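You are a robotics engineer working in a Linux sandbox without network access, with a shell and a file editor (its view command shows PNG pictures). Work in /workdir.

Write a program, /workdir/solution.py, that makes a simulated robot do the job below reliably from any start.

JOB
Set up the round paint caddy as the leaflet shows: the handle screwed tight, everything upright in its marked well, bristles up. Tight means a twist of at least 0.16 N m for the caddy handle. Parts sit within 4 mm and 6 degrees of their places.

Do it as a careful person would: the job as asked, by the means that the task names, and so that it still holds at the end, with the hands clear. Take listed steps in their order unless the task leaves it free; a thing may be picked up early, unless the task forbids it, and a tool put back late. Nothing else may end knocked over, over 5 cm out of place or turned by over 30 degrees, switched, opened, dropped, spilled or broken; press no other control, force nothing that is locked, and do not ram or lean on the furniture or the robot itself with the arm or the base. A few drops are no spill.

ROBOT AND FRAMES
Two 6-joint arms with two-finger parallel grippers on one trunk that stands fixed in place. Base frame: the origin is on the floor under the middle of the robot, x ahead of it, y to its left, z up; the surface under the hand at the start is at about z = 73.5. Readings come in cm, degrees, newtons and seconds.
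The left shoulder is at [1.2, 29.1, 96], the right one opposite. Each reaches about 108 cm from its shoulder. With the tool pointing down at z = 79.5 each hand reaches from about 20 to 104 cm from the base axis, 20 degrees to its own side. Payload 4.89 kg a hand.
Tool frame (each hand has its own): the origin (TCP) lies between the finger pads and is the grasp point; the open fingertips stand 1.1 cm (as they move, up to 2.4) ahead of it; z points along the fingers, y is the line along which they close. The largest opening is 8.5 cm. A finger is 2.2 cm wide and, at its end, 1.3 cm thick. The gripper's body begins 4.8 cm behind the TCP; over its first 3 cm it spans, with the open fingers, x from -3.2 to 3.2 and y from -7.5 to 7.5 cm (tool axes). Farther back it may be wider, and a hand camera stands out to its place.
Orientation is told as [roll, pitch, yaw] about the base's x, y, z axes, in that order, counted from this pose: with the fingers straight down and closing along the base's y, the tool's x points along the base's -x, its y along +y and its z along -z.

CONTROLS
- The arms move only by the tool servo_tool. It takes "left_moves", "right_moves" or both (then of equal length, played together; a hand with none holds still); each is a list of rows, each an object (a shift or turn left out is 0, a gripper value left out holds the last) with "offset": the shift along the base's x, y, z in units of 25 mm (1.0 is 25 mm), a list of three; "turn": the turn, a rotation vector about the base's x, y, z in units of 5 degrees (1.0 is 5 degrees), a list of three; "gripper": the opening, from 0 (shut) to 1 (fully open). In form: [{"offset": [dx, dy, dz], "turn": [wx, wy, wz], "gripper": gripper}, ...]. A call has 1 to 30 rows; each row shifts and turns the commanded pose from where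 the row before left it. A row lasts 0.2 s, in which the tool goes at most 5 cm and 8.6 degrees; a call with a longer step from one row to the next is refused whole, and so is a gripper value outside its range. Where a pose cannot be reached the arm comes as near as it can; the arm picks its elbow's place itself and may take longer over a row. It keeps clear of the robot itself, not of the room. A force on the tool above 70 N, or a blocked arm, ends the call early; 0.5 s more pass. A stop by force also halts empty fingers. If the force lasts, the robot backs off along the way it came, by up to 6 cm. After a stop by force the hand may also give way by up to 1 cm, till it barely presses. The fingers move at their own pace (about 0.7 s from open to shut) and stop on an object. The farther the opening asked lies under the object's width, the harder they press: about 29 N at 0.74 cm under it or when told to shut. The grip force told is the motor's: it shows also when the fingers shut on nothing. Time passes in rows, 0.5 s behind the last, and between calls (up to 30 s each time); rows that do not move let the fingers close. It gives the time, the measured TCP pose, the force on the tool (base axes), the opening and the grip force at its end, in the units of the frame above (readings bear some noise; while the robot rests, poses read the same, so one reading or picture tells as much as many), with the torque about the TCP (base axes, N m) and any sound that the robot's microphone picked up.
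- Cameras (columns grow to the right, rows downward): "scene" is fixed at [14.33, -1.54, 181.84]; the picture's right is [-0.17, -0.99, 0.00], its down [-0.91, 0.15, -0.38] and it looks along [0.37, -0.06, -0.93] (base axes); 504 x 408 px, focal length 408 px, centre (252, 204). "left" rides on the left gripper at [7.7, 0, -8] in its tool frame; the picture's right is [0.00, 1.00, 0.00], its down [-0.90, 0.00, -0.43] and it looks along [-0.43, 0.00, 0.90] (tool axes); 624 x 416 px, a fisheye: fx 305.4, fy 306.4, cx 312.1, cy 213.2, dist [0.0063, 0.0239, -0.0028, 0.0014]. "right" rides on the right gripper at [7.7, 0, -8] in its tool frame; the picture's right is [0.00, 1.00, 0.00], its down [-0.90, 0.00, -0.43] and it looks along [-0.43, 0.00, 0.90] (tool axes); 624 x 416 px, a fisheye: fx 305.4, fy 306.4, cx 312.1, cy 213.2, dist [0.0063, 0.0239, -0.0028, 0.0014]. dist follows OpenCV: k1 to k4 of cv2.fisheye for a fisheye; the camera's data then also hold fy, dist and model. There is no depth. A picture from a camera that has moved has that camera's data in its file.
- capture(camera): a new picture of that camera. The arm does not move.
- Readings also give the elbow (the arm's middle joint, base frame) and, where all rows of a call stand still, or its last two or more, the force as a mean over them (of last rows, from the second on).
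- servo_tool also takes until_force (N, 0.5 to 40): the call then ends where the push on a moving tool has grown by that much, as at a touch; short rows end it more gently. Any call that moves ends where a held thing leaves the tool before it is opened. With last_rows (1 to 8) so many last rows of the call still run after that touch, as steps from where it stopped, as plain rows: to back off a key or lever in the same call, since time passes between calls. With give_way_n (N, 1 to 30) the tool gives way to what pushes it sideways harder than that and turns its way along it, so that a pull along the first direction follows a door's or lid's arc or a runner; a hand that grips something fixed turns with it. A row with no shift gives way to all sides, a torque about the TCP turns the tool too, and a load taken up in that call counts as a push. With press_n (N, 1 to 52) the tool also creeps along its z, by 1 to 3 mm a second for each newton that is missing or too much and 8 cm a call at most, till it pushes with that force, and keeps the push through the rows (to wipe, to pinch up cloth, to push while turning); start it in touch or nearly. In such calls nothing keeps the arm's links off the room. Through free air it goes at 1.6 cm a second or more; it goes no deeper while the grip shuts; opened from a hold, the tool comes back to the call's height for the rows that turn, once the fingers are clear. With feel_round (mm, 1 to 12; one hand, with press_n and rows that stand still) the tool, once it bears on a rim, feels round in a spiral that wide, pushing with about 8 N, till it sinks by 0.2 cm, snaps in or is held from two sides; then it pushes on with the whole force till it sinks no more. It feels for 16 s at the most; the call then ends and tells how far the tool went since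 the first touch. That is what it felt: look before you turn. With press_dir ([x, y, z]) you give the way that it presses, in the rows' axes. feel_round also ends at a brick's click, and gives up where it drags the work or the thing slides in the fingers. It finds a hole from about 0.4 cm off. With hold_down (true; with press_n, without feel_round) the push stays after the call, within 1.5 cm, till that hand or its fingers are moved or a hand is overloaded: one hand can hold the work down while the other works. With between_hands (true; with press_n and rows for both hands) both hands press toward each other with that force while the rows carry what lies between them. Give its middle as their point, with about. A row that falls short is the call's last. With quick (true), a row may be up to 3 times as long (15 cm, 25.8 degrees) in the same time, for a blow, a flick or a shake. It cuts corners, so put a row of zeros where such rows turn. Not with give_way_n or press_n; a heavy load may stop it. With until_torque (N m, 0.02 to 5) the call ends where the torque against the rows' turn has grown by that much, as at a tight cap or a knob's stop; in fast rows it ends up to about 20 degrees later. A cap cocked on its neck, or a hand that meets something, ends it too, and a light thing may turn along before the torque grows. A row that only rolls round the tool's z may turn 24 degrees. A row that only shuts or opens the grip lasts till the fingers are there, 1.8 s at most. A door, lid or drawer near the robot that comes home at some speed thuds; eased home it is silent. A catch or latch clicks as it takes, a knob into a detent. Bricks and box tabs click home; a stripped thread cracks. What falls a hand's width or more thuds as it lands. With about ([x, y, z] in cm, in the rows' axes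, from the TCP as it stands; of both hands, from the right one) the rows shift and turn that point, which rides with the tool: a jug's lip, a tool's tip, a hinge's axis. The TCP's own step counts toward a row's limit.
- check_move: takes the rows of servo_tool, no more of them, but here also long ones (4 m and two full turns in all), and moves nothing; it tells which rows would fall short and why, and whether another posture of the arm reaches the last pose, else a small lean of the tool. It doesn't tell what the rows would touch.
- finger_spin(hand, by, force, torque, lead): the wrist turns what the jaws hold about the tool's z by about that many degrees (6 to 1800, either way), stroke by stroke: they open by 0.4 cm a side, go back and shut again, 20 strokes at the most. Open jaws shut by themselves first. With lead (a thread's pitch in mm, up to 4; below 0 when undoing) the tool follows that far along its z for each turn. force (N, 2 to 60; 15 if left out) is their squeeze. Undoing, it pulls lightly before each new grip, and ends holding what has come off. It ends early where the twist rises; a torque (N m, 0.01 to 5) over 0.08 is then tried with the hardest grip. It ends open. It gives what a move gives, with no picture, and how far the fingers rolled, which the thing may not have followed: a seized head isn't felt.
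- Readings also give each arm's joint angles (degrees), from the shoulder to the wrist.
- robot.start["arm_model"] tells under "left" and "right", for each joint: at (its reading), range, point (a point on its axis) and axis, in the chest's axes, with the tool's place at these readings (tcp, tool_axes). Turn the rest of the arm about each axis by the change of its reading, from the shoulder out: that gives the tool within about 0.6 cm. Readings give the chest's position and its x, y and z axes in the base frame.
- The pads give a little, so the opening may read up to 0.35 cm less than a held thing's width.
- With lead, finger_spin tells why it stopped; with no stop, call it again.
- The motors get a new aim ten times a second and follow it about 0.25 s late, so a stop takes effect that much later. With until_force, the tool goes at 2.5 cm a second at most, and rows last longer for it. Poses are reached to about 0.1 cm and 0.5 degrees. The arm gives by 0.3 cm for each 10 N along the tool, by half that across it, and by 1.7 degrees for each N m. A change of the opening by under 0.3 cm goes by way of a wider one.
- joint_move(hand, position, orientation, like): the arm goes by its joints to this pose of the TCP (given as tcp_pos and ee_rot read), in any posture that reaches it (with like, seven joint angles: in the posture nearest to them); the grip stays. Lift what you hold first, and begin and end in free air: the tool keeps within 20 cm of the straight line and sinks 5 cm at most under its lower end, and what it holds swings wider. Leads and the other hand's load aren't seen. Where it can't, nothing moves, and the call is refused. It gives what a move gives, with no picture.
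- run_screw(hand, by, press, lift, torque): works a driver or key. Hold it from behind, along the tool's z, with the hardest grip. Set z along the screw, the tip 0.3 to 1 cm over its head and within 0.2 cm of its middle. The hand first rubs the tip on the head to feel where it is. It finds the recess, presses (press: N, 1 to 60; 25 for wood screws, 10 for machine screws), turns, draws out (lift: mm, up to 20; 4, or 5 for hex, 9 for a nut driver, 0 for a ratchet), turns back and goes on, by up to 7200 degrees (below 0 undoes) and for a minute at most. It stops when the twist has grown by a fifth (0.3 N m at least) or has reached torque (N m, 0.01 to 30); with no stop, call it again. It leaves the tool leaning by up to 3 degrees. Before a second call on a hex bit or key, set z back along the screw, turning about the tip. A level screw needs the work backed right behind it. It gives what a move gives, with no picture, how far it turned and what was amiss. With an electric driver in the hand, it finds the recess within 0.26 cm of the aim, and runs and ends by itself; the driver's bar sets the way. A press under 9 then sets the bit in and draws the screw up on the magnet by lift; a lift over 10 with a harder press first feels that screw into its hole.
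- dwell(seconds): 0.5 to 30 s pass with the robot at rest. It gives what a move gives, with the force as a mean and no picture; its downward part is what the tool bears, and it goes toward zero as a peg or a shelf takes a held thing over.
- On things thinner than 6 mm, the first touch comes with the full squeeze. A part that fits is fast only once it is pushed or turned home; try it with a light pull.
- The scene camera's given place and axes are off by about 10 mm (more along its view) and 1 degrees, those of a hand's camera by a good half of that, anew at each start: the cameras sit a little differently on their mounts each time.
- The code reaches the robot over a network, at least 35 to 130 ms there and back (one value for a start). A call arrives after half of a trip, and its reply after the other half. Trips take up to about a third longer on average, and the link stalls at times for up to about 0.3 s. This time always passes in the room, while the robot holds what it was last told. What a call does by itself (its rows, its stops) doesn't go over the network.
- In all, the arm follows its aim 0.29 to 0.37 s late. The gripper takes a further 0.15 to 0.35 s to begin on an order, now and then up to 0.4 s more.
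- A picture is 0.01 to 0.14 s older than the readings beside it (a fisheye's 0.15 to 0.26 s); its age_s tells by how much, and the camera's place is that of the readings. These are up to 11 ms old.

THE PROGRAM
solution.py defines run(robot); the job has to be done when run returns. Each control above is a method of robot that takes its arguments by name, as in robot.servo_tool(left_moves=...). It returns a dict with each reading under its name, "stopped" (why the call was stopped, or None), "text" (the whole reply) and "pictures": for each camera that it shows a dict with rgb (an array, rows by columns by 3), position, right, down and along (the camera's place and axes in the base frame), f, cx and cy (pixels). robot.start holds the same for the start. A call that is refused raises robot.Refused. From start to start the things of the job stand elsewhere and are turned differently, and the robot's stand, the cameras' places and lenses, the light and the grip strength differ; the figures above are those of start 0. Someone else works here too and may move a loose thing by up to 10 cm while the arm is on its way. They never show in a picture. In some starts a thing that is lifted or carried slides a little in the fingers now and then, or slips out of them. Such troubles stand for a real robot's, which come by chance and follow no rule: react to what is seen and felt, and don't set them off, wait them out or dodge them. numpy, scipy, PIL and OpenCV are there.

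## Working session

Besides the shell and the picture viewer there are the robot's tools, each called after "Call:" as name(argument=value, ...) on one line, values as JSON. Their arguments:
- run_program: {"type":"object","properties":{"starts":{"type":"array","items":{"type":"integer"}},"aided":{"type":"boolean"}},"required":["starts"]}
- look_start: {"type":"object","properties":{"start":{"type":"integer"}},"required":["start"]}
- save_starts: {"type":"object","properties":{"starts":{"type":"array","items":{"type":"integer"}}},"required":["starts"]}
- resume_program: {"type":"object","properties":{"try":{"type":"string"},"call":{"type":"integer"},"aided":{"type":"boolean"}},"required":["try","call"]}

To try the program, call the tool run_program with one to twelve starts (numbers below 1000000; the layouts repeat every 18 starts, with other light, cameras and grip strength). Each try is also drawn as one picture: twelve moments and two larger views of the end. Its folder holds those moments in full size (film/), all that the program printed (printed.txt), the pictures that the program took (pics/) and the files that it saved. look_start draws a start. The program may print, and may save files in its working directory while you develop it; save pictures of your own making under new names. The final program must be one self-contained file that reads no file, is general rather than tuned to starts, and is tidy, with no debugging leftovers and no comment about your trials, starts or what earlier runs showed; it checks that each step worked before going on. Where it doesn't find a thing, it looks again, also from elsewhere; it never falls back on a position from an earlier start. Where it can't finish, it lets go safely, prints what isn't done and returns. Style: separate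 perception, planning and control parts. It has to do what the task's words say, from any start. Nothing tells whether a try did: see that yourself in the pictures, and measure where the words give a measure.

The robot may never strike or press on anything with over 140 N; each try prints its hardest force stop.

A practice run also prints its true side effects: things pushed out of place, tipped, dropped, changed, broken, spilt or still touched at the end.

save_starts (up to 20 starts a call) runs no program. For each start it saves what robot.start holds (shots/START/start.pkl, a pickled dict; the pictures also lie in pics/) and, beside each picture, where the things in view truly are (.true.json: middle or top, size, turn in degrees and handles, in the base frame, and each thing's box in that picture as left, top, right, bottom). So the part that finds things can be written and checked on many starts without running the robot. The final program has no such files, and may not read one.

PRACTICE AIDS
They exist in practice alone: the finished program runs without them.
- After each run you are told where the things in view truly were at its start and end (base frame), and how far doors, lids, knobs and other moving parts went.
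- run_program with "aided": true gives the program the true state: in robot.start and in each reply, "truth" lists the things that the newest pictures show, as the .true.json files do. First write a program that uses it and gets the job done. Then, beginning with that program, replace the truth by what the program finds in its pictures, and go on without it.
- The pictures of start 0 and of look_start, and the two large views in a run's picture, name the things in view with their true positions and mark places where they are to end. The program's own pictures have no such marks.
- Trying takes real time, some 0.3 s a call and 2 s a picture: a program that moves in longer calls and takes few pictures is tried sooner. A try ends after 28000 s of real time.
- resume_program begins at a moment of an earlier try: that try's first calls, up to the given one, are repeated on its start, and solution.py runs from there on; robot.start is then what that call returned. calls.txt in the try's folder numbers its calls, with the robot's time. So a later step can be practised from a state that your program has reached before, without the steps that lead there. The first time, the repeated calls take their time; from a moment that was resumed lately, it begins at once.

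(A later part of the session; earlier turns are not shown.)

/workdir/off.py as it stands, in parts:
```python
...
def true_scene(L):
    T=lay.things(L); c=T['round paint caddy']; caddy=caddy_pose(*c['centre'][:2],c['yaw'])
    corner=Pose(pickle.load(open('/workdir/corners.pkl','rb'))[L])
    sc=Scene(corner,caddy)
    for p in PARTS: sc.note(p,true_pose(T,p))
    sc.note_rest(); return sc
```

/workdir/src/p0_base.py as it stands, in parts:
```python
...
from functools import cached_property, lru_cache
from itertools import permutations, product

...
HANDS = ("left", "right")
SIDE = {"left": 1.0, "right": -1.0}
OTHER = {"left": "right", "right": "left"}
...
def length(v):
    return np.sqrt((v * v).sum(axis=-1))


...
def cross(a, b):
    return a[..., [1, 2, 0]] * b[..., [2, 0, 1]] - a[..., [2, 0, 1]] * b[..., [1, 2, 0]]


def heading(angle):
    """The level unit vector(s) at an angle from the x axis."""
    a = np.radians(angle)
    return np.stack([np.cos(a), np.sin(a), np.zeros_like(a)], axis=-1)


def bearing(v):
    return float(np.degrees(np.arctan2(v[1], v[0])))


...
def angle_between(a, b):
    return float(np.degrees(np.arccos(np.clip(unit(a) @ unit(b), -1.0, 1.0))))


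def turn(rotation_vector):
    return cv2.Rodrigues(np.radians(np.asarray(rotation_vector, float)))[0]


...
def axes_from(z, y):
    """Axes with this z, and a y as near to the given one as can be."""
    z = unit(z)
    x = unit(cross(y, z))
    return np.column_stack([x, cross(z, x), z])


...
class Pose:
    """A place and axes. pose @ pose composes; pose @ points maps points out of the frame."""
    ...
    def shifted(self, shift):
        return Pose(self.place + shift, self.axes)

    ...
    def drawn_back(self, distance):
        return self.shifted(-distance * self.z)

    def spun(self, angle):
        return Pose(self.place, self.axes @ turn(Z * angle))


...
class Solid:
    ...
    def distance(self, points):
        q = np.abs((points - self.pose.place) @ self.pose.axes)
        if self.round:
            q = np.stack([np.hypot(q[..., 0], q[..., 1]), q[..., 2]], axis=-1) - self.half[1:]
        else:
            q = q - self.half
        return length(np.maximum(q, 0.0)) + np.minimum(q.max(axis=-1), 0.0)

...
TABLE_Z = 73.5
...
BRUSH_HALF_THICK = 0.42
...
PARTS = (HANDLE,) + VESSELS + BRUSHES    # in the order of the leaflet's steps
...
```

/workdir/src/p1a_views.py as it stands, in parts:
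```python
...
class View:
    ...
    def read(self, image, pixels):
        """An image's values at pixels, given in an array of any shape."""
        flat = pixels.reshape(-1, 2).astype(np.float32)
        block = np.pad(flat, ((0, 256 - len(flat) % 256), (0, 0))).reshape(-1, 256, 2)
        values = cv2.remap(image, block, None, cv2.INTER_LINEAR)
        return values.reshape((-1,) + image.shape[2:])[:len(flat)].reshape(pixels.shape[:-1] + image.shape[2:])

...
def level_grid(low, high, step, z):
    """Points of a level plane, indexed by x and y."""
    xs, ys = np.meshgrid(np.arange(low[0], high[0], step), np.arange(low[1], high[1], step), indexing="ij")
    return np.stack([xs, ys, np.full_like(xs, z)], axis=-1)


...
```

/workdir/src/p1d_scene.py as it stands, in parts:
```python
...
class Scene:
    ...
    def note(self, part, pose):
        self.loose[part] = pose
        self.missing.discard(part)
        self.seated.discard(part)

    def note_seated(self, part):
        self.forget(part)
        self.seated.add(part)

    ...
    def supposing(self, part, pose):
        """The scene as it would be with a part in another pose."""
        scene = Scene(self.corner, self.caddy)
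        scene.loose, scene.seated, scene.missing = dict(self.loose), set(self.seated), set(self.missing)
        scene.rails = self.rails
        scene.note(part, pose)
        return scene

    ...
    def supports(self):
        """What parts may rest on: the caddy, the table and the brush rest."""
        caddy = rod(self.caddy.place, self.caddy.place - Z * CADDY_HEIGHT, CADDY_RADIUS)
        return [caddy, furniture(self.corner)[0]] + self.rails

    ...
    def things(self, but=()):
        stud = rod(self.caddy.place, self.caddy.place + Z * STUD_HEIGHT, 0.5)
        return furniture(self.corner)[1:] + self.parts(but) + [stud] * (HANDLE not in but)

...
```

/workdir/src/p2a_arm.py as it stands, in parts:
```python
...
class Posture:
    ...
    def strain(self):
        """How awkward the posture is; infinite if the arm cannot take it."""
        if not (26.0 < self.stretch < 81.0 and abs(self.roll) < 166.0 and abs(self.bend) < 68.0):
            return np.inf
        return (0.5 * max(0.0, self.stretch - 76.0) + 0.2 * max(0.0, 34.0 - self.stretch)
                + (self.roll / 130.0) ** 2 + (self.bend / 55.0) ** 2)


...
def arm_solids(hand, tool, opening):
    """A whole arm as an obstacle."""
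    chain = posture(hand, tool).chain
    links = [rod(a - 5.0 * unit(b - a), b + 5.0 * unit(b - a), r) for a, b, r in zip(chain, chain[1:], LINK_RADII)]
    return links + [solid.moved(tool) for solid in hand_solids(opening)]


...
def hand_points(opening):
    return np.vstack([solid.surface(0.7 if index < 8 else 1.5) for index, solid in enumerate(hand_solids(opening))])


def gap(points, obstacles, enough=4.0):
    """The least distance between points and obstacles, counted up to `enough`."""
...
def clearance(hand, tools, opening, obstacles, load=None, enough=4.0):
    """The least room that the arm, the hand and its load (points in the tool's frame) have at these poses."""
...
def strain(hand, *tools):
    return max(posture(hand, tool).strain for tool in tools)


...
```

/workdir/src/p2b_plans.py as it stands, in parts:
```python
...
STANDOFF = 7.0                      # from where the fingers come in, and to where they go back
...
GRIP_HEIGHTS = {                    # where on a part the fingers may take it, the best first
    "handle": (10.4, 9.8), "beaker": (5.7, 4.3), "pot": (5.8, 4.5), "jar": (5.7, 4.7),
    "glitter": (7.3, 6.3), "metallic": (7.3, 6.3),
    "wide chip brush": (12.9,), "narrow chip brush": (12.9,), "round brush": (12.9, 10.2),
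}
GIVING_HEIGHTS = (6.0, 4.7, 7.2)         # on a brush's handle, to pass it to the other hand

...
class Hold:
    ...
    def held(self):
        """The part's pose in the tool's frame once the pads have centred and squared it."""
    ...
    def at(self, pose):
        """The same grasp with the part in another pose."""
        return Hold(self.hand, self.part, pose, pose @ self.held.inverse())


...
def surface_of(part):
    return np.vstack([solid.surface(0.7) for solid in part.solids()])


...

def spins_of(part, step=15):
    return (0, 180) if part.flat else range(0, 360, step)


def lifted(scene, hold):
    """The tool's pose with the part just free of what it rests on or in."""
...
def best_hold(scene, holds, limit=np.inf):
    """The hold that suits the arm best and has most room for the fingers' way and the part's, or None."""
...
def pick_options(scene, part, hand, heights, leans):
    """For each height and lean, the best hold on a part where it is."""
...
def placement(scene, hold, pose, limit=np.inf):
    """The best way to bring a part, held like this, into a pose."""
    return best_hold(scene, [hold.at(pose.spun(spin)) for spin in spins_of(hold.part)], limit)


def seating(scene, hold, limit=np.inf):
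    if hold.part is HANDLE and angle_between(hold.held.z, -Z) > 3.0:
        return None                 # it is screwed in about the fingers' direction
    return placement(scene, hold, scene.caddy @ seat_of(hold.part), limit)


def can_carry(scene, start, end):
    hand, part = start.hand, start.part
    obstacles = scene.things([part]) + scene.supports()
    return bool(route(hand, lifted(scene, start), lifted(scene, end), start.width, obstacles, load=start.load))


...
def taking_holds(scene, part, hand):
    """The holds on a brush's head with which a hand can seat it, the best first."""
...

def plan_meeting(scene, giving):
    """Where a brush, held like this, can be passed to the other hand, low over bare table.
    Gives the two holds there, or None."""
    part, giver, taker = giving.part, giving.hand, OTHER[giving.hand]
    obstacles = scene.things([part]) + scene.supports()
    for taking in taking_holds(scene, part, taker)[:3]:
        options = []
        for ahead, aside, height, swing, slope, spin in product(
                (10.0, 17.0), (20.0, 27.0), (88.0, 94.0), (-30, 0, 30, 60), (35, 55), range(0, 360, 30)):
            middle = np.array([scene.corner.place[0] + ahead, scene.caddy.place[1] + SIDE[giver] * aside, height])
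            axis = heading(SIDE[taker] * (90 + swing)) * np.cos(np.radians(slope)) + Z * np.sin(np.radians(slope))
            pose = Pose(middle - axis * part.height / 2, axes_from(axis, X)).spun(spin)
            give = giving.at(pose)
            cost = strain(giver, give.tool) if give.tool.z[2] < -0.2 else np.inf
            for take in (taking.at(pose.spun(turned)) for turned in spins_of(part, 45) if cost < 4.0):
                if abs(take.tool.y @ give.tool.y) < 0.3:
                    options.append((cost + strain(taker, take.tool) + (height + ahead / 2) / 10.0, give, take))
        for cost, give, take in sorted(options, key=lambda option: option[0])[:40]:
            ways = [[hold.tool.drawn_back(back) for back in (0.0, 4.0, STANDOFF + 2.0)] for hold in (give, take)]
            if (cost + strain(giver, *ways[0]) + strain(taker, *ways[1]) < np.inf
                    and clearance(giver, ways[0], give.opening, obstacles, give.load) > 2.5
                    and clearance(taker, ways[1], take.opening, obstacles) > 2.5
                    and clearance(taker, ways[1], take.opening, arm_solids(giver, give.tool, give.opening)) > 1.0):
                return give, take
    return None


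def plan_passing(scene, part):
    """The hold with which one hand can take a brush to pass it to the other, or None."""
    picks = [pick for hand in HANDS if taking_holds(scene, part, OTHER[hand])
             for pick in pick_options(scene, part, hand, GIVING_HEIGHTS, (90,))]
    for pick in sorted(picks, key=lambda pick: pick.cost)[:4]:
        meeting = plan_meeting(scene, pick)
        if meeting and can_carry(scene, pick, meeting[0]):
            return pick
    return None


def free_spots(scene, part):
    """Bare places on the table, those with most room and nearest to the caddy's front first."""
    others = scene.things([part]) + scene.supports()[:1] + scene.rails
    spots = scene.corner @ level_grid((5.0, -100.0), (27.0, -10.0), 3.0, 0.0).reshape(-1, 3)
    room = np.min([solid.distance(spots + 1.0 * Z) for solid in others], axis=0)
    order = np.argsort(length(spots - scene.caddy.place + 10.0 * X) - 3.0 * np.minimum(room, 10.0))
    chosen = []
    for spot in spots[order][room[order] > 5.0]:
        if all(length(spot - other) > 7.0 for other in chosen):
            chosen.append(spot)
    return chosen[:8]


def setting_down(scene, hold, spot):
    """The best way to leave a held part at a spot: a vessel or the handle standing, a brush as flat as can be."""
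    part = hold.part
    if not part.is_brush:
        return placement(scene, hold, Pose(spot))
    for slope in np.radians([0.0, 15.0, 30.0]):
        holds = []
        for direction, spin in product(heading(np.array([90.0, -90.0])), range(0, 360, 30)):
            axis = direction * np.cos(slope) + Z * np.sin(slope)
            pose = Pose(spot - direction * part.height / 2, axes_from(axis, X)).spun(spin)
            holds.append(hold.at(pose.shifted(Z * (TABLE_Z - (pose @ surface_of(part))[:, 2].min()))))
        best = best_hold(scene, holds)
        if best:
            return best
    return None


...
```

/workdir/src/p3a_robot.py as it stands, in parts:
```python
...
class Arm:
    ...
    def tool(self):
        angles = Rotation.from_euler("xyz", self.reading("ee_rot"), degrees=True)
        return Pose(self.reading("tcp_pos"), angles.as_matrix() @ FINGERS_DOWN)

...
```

```bash
cd /workdir && export OMP_NUM_THREADS=1 OPENBLAS_NUM_THREADS=1 && python3 - <<'E'
p='src/p2b_plans.py'; s=open(p).read()
s=s.replace('''def spins_of(part, step=15):
    return (0, 180) if part.flat else range(0, 360, step)


''','')
s=s.replace('''    return best_hold(scene, [hold.at(pose.spun(spin)) for spin in spins_of(hold.part)], limit)''','''    return best_hold(scene, [hold.at(pose.spun(spin)) for spin in range(0, 360, 180 if hold.part.flat else 15)], limit)''')
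old=s[s.index("def plan_meeting("):s.index("def plan_passing(")]
new='''def plan_meeting(scene, giving):
    """Where a brush, held like this, can be passed to the other hand, low over bare table.
    Gives the two holds there, or None."""
    part, giver, taker = giving.part, giving.hand, OTHER[giving.hand]
    obstacles = scene.things([part]) + scene.supports()
    gives = []
    for ahead, aside, height, swing, slope, spin in product(
            (10.0, 17.0), (20.0, 27.0), (88.0, 94.0), (-30, 0, 30, 60), (35, 55), range(0, 360, 30)):
        middle = np.array([scene.corner.place[0] + ahead, scene.caddy.place[1] + SIDE[giver] * aside, height])
        axis = heading(SIDE[taker] * (90 + swing)) * np.cos(np.radians(slope)) + Z * np.sin(np.radians(slope))
        give = giving.at(Pose(middle - axis * part.height / 2, axes_from(axis, X)).spun(spin))
        if give.tool.z[2] < -0.3:
            give.cost = strain(giver, give.tool) + (height + ahead / 2) / 10.0
            gives += [give] * bool(give.cost < np.inf)
    for taking in taking_holds(scene, part, taker)[:3]:
        crosswise = 0.0 if part.flat else bearing(giving.held.axes[1]) - bearing(taking.held.axes[1]) + 90.0
        pairs = [(give, taking.at(give.pose.spun(crosswise + half))) for give in gives for half in (0.0, 180.0)]
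        for give, take in sorted(pairs, key=lambda pair: pair[0].cost + strain(taker, pair[1].tool))[:40]:
            ways = [[hold.tool.drawn_back(back) for back in (0.0, 4.0, STANDOFF + 2.0)] for hold in (give, take)]
            if (strain(giver, *ways[0]) + strain(taker, *ways[1]) < np.inf
                    and clearance(giver, ways[0], give.opening, obstacles, give.load) > 2.5
                    and clearance(taker, ways[1], take.opening, obstacles) > 2.5
                    and clearance(taker, ways[1], take.opening, arm_solids(giver, give.tool, give.opening)) > 1.0):
                return give, take
    return None


'''
s=s.replace(old,new)
old=s[s.index("def plan_passing("):]
new='''def plan_passing(scene, part):
    """The hold with which one hand can take a brush to pass it to the other, or None."""
    picks = []
    for hand in HANDS:
        for taking in taking_holds(scene, part, OTHER[hand])[:1]:
            if taking.cost < AWKWARD:
                picks += [(pick.cost + taking.cost, pick) for pick in pick_options(scene, part, hand, GIVING_HEIGHTS, [90])]
    for _, pick in sorted(picks, key=lambda option: option[0])[:4]:
        meeting = plan_meeting(scene, pick)
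        if meeting and can_carry(scene, pick, meeting[0]):
            return pick
    return None


def plan_pick(scene, part):
    """The hold with which to begin, if the part can be seated without being set down on the way."""
    return (plan_passing if part.is_brush else plan_direct)(scene, part)


def resting_poses(scene, part):
    """Poses for a part on bare table, those with most room and nearest to the caddy's front first."""
    others = scene.things([part]) + scene.supports()[:1] + scene.rails
    spots = scene.corner @ level_grid((7.0, -100.0), (27.0, -10.0), 3.0, 0.0).reshape(-1, 3)
    room = np.min([solid.distance(spots + Z) for solid in others], axis=0)
    chosen = []
    for spot in spots[np.argsort(length(spots - scene.caddy.place + 10.0 * X) - 3.0 * np.minimum(room, 11.0))]:
        if len(chosen) < 8 and all(length(spot - other) > 7.0 for other in chosen):
            chosen.append(spot)
            poses = [Pose(spot)] if not part.is_brush else [
                Pose(spot + Z * BRUSH_HALF_THICK - axis * part.height / 2, axes_from(axis, cross(axis, Z)))
                for axis in (-Y, Y)]
            yield from (pose for pose in poses if gap(pose @ surface_of(part), others) > 2.5)


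def setting_down(scene, hold, pose):
    """The best way to leave a held part in a resting pose; a brush may have to be let go with its head raised."""
    if not hold.part.is_brush:
        return placement(scene, hold, pose)
    holds = []
    for slope, spin in product((0.0, 15.0, 30.0), range(0, 360, 90 if hold.part.flat else 6)):
        laid = hold.at(Pose(pose.place, turn(cross(pose.z, Z) * slope) @ pose.axes).spun(spin))
        lowest = (laid.tool @ np.vstack([hold.load, hand_points(round(hold.opening, 1))]))[:, 2].min()
        laid = hold.at(laid.pose.shifted(Z * (TABLE_Z + 0.1 - lowest)))
        laid.cost = 3.0 * ((laid.pose @ (Z * hold.part.height / 2))[2] - TABLE_Z) + 4.0 * abs(laid.tool.y[2])
        holds.append(laid)
    return best_hold(scene, holds)


def plan_relay(scene, part):
    """A hold with which a part can be taken, and a pose on the table from which it can be seated, or None."""
    heights = GIVING_HEIGHTS[:2] + GRIP_HEIGHTS[part.kind] if part.is_brush else GRIP_HEIGHTS[part.kind]
    picks = [pick for hand in HANDS for pick in pick_options(scene, part, hand, heights, range(0, 91, 15))]
    for pose in resting_poses(scene, part):
        for pick in sorted(picks, key=lambda pick: pick.cost)[:12]:
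            place = setting_down(scene, pick, pose)
            if place and can_carry(scene, pick, place):
                if plan_pick(scene.supposing(part, pose), part):
                    return pick, pose
                break
    return None
'''
s=s.replace(old,new)
s=s.replace('''GIVING_HEIGHTS = (6.0, 4.7, 7.2)''','''AWKWARD = 6.0                       # a hold that costs more is worth a detour
GIVING_HEIGHTS = (6.0, 4.7, 7.2)''')
s=s.replace('"round brush": (12.9, 10.2)','"round brush": (12.9,)')
open(p,'w').write(s)
E
sed -i 's/import permutations, product/import product/' src/p0_base.py
cat > tp.py <<'E'
exec(open('off.py').read())
import time
from multiprocessing import Pool
def lean(h): return angle_between(h.held.z,-Z)
def f(L):
    cv2.setNumThreads(1); sc=true_scene(L); out=f'{L}:'; t=time.time()
    for p in PARTS:
        if 'B' in sys.argv and not p.is_brush or 'V' in sys.argv and p.is_brush: sc.note_seated(p); continue
        h=plan_pick(sc,p); out+=' |'+p.name[:3]
        if not h:
            r=plan_relay(sc,p)
            if not r: out+=' NONE'; sc.note_seated(p); continue
            out+=f" RELAY {r[0].hand[0]}{lean(r[0]):.0f} r{angle_between(r[0].tool.z,-Z):.0f} {r[0].cost:.1f} at {r[1].place[:2]}"; sc.note(p,r[1]); h=plan_pick(sc,p)
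        if p.is_brush:
            g,k=plan_meeting(sc,h); s=seating(sc,k)
            out+=f" {h.hand[0]} r{angle_between(h.tool.z,-Z):.0f} d{(h.held@(Z*6))[2]:.2f}/{h.cost:.1f} take {lean(k):.0f}/{s.cost:.1f}"
        else:
            s=seating(sc,h); out+=f" {h.hand[0]}{lean(h):.0f}/{h.cost:.1f}/{s.cost:.1f}"
        sc.note_seated(p)
    return out+f' {time.time()-t:.0f}s'
Ls=[int(a) for a in sys.argv[1:] if a.isdigit()] or range(18)
for o in Pool(2).imap(f,Ls): print(o,flush=True)
E
time timeout 570 python3 tp.py
```

```text
0: |cad r0/0.5/0.0 |mix r0/0.6/0.8 |fla l0/1.0/0.9 |bas l0/0.6/0.5 |gol r0/0.5/0.0 |sil r0/0.5/0.1 |pea r0/0.5/0.0 |gol l0/0.5/0.0 |sil l0/0.5/0.3 |wid r r0 d1.66/2.0 take 0/0.0 |nar r r0 d1.66/2.0 take 0/0.7 |fin r r4 d1.67/2.3 take 0/0.7 19s
1: |cad r0/0.5/0.0 |mix l0/0.6/0.8 |fla l0/0.6/0.9 |bas l0/0.6/0.5 |gol l0/0.5/0.0 |sil l0/0.6/0.2 |pea l0/0.5/0.0 |gol l0/0.5/0.0 |sil r0/0.5/0.3 |wid r r0 d1.66/2.3 take 0/0.1 |nar r r0 d1.66/2.2 take 0/0.8 |fin l r26 d1.71/4.7 take 10/0.6 16s
2: |cad r0/0.5/0.0 |mix l0/0.6/1.9 |fla l0/0.6/0.9 |bas r0/0.6/0.5 |gol r0/0.5/0.0 |sil l0/0.5/0.2 |pea l0/0.5/0.1 |gol l0/0.5/0.0 |sil r0/0.5/0.4 |wid r r0 d1.66/2.1 take 0/0.0 |nar r r4 d1.66/2.3 take 0/1.6 |fin r r30 d1.84/5.0 take 0/2.6 18s
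3: |cad r0/0.5/0.0 |mix l15/1.0/1.6 |fla r0/0.6/0.9 |bas r0/0.6/1.2 |gol r0/0.5/0.0 |sil l0/0.5/0.2 |pea l0/0.5/0.0 |gol l0/0.5/0.0 |sil r0/0.5/0.3 |wid r r0 d1.66/2.0 take 0/0.1 |nar r r6 d1.66/2.5 take 0/2.6 |fin r r32 d1.90/5.9 take 10/3.5 17s
4: |cad r0/0.5/0.0 |mix r0/0.6/1.3 |fla r30/1.5/2.2 |bas r15/1.1/0.9 |gol r0/0.6/0.0 |sil l0/0.5/0.2 |pea l30/1.5/0.1 |gol l15/0.9/0.0 |sil r0/0.5/0.4 |wid r r0 d1.66/2.2 take 30/0.1 |nar RELAY r75 r15 2.3 at [ 67.43 -19.63] l r2 d2.10/6.3 take 40/4.9 |fin RELAY r90 r30 5.0 at [ 67.43 -19.63] l r2 d2.09/6.2 take 20/1.7 21s
5: |cad r0/0.6/0.0 |mix l0/0.6/0.9 |fla r0/0.6/0.9 |bas r0/0.6/0.5 |gol r0/0.6/0.0 |sil l0/0.5/0.2 |pea r0/0.5/0.0 |gol l0/0.5/0.0 |sil r0/0.5/0.3 |wid r r0 d1.66/2.1 take 0/0.0 |nar r r0 d1.66/2.1 take 0/0.7 |fin r r14 d1.67/3.2 take 0/1.4 17s
6: |cad r0/0.5/0.0 |mix l0/0.6/0.8 |fla l0/0.6/0.9 |bas r0/0.6/0.5 |gol r0/0.5/0.0 |sil l0/0.5/0.2 |pea l0/0.5/0.1 |gol l0/0.5/0.0 |sil RELAY r30 r30 1.6 at [ 52.26 -19.28] r0/0.5/0.3 |wid r r0 d1.66/2.2 take 0/0.1 |nar r r6 d1.66/2.6 take 0/0.8 |fin r r32 d1.90/5.7 take 0/0.8 24s
7: |cad r0/0.5/0.0 |mix l15/1.0/1.6 |fla r0/0.6/0.9 |bas r0/0.6/0.5 |gol r0/0.5/0.0 |sil r0/0.5/0.1 |pea l0/0.5/0.1 |gol l0/0.5/0.0 |sil r0/0.5/0.4 |wid r r0 d1.66/2.0 take 0/0.0 |nar r r8 d1.66/2.6 take 0/3.0 |fin RELAY r90 r34 6.0 at [57.41 19.38] l r0 d2.02/3.3 take 10/0.5 23s
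8: |cad l0/0.5/0.0 |mix l0/0.6/0.8 |fla l0/0.7/0.9 |bas l0/0.6/0.5 |gol r0/0.5/0.0 |sil l0/0.6/0.2 |pea l0/0.5/0.0 |gol l0/0.5/0.0 |sil r0/0.5/0.3 |wid r r0 d1.66/2.2 take 0/0.1 |nar r r0 d1.66/2.2 take 0/0.8 |fin r r22 d1.67/3.8 take 0/1.2 16s
9: |cad r0/0.5/1.7 |mix l15/1.1/1.6 |fla l15/1.0/3.7 |bas r0/0.6/0.5 |gol r0/0.5/0.0 |sil l0/0.5/0.2 |pea r60/5.2/1.4 |gol r15/0.9/0.1 |sil r0/0.5/0.1 |wid r r0 d1.66/2.2 take 0/0.2 |nar r r12 d1.66/3.1 take 0/0.6 |fin r r36 d2.03/7.4 take 0/2.0 14s
10: |cad r0/0.5/0.0 |mix l0/0.6/0.8 |fla l0/1.0/0.9 |bas l0/0.6/0.5 |gol r0/0.5/0.0 |sil l0/0.5/0.1 |pea l0/0.5/0.1 |gol r0/0.5/0.1 |sil r0/0.5/0.1 |wid l r6 d1.66/2.3 take 0/0.0 |nar r r6 d1.66/2.6 take 0/0.6 |fin r r32 d1.90/5.9 take 0/0.5 19s
11: |cad r0/0.5/0.0 |mix r0/0.6/0.8 |fla l0/0.6/0.9 |bas r0/0.8/0.5 |gol l0/0.5/0.0 |sil r0/0.5/0.5 |pea r0/0.5/0.1 |gol r15/0.9/0.5 |sil l0/0.5/0.1 |wid l r0 d1.66/1.7 take 0/0.0 |nar l r4 d1.66/2.1 take 10/0.0 |fin r r22 d1.67/4.0 take 10/0.2 20s
12: |cad r0/0.5/0.0 |mix l0/0.6/0.8 |fla l0/0.6/0.9 |bas r0/0.6/0.5 |gol r0/0.5/0.0 |sil l0/0.5/0.2 |pea l0/0.5/0.0 |gol l0/0.5/0.0 |sil l0/0.5/0.4 |wid l r0 d1.66/1.8 take 0/0.3 |nar r r6 d1.66/2.8 take 10/0.3 |fin r r32 d1.90/6.1 take 10/0.5 19s
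13: |cad r0/0.5/0.0 |mix r0/1.4/0.8 |fla r0/0.6/0.9 |bas r0/0.6/0.5 |gol r0/0.5/0.0 |sil r0/0.5/0.1 |pea r0/0.5/0.0 |gol l0/0.5/0.0 |sil r0/0.5/0.3 |wid r r0 d1.66/2.0 take 10/0.1 |nar RELAY r90 r0 2.0 at [62.53 24.21] l r0 d2.01/3.4 take 20/1.2 |fin RELAY r90 r12 3.0 at [62.53 24.21] l r0 d2.02/3.4 take 10/0.5 25s
14: |cad r0/0.5/0.0 |mix l15/1.1/1.6 |fla l0/0.6/0.9 |bas r0/0.6/0.5 |gol r0/0.5/0.0 |sil l0/0.5/0.2 |pea r0/0.5/0.0 |gol l0/0.5/0.0 |sil r0/0.5/0.3 |wid r r0 d1.66/2.1 take 0/0.1 |nar r r6 d1.66/2.6 take 0/2.4 |fin r r32 d1.90/5.5 take 0/3.3 17s
15: |cad r0/0.6/0.0 |mix r30/1.6/2.2 |fla l15/1.0/2.5 |bas r0/0.6/1.0 |gol r0/0.5/0.0 |sil r0/0.5/0.1 |pea r15/0.9/0.0 |gol l0/0.7/0.0 |sil r0/0.5/0.4 |wid r r0 d1.66/2.2 take 20/0.1 |nar RELAY r75 r17 3.0 at [67.36 23.97] l r0 d2.01/3.4 take 10/2.9 |fin RELAY r90 r36 7.2 at [67.36 23.97] l r0 d2.02/3.4 take 10/1.0 24s
16: |cad r0/0.5/0.0 |mix l0/0.6/0.8 |fla l0/0.6/0.9 |bas r15/1.1/0.9 |gol l0/0.5/0.0 |sil r0/0.5/0.1 |pea l0/0.5/0.1 |gol l0/0.5/0.0 |sil r0/0.5/0.3 |wid l r0 d1.66/1.8 take 0/0.4 |nar r r0 d1.66/2.2 take 0/0.8 |fin r r0 d1.67/2.2 take 0/0.8 21s
17: |cad r0/0.5/0.0 |mix r0/0.6/0.8 |fla r15/1.3/1.7 |bas r0/0.6/0.5 |gol r0/0.5/0.0 |sil l0/0.5/0.2 |pea r15/1.0/0.0 |gol l0/0.5/0.0 |sil r0/0.5/0.4 |wid r r0 d1.66/2.2 take 10/0.0 |nar RELAY r75 r16 2.6 at [62.4 19.2] l r0 d2.01/3.3 take 10/0.5 |fin RELAY r90 r34 6.2 at [62.4 19.2] l r0 d2.02/3.3 take 10/0.5 27s
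real	3m10.375s
user	5m57.087s
sys	0m0.182s
```

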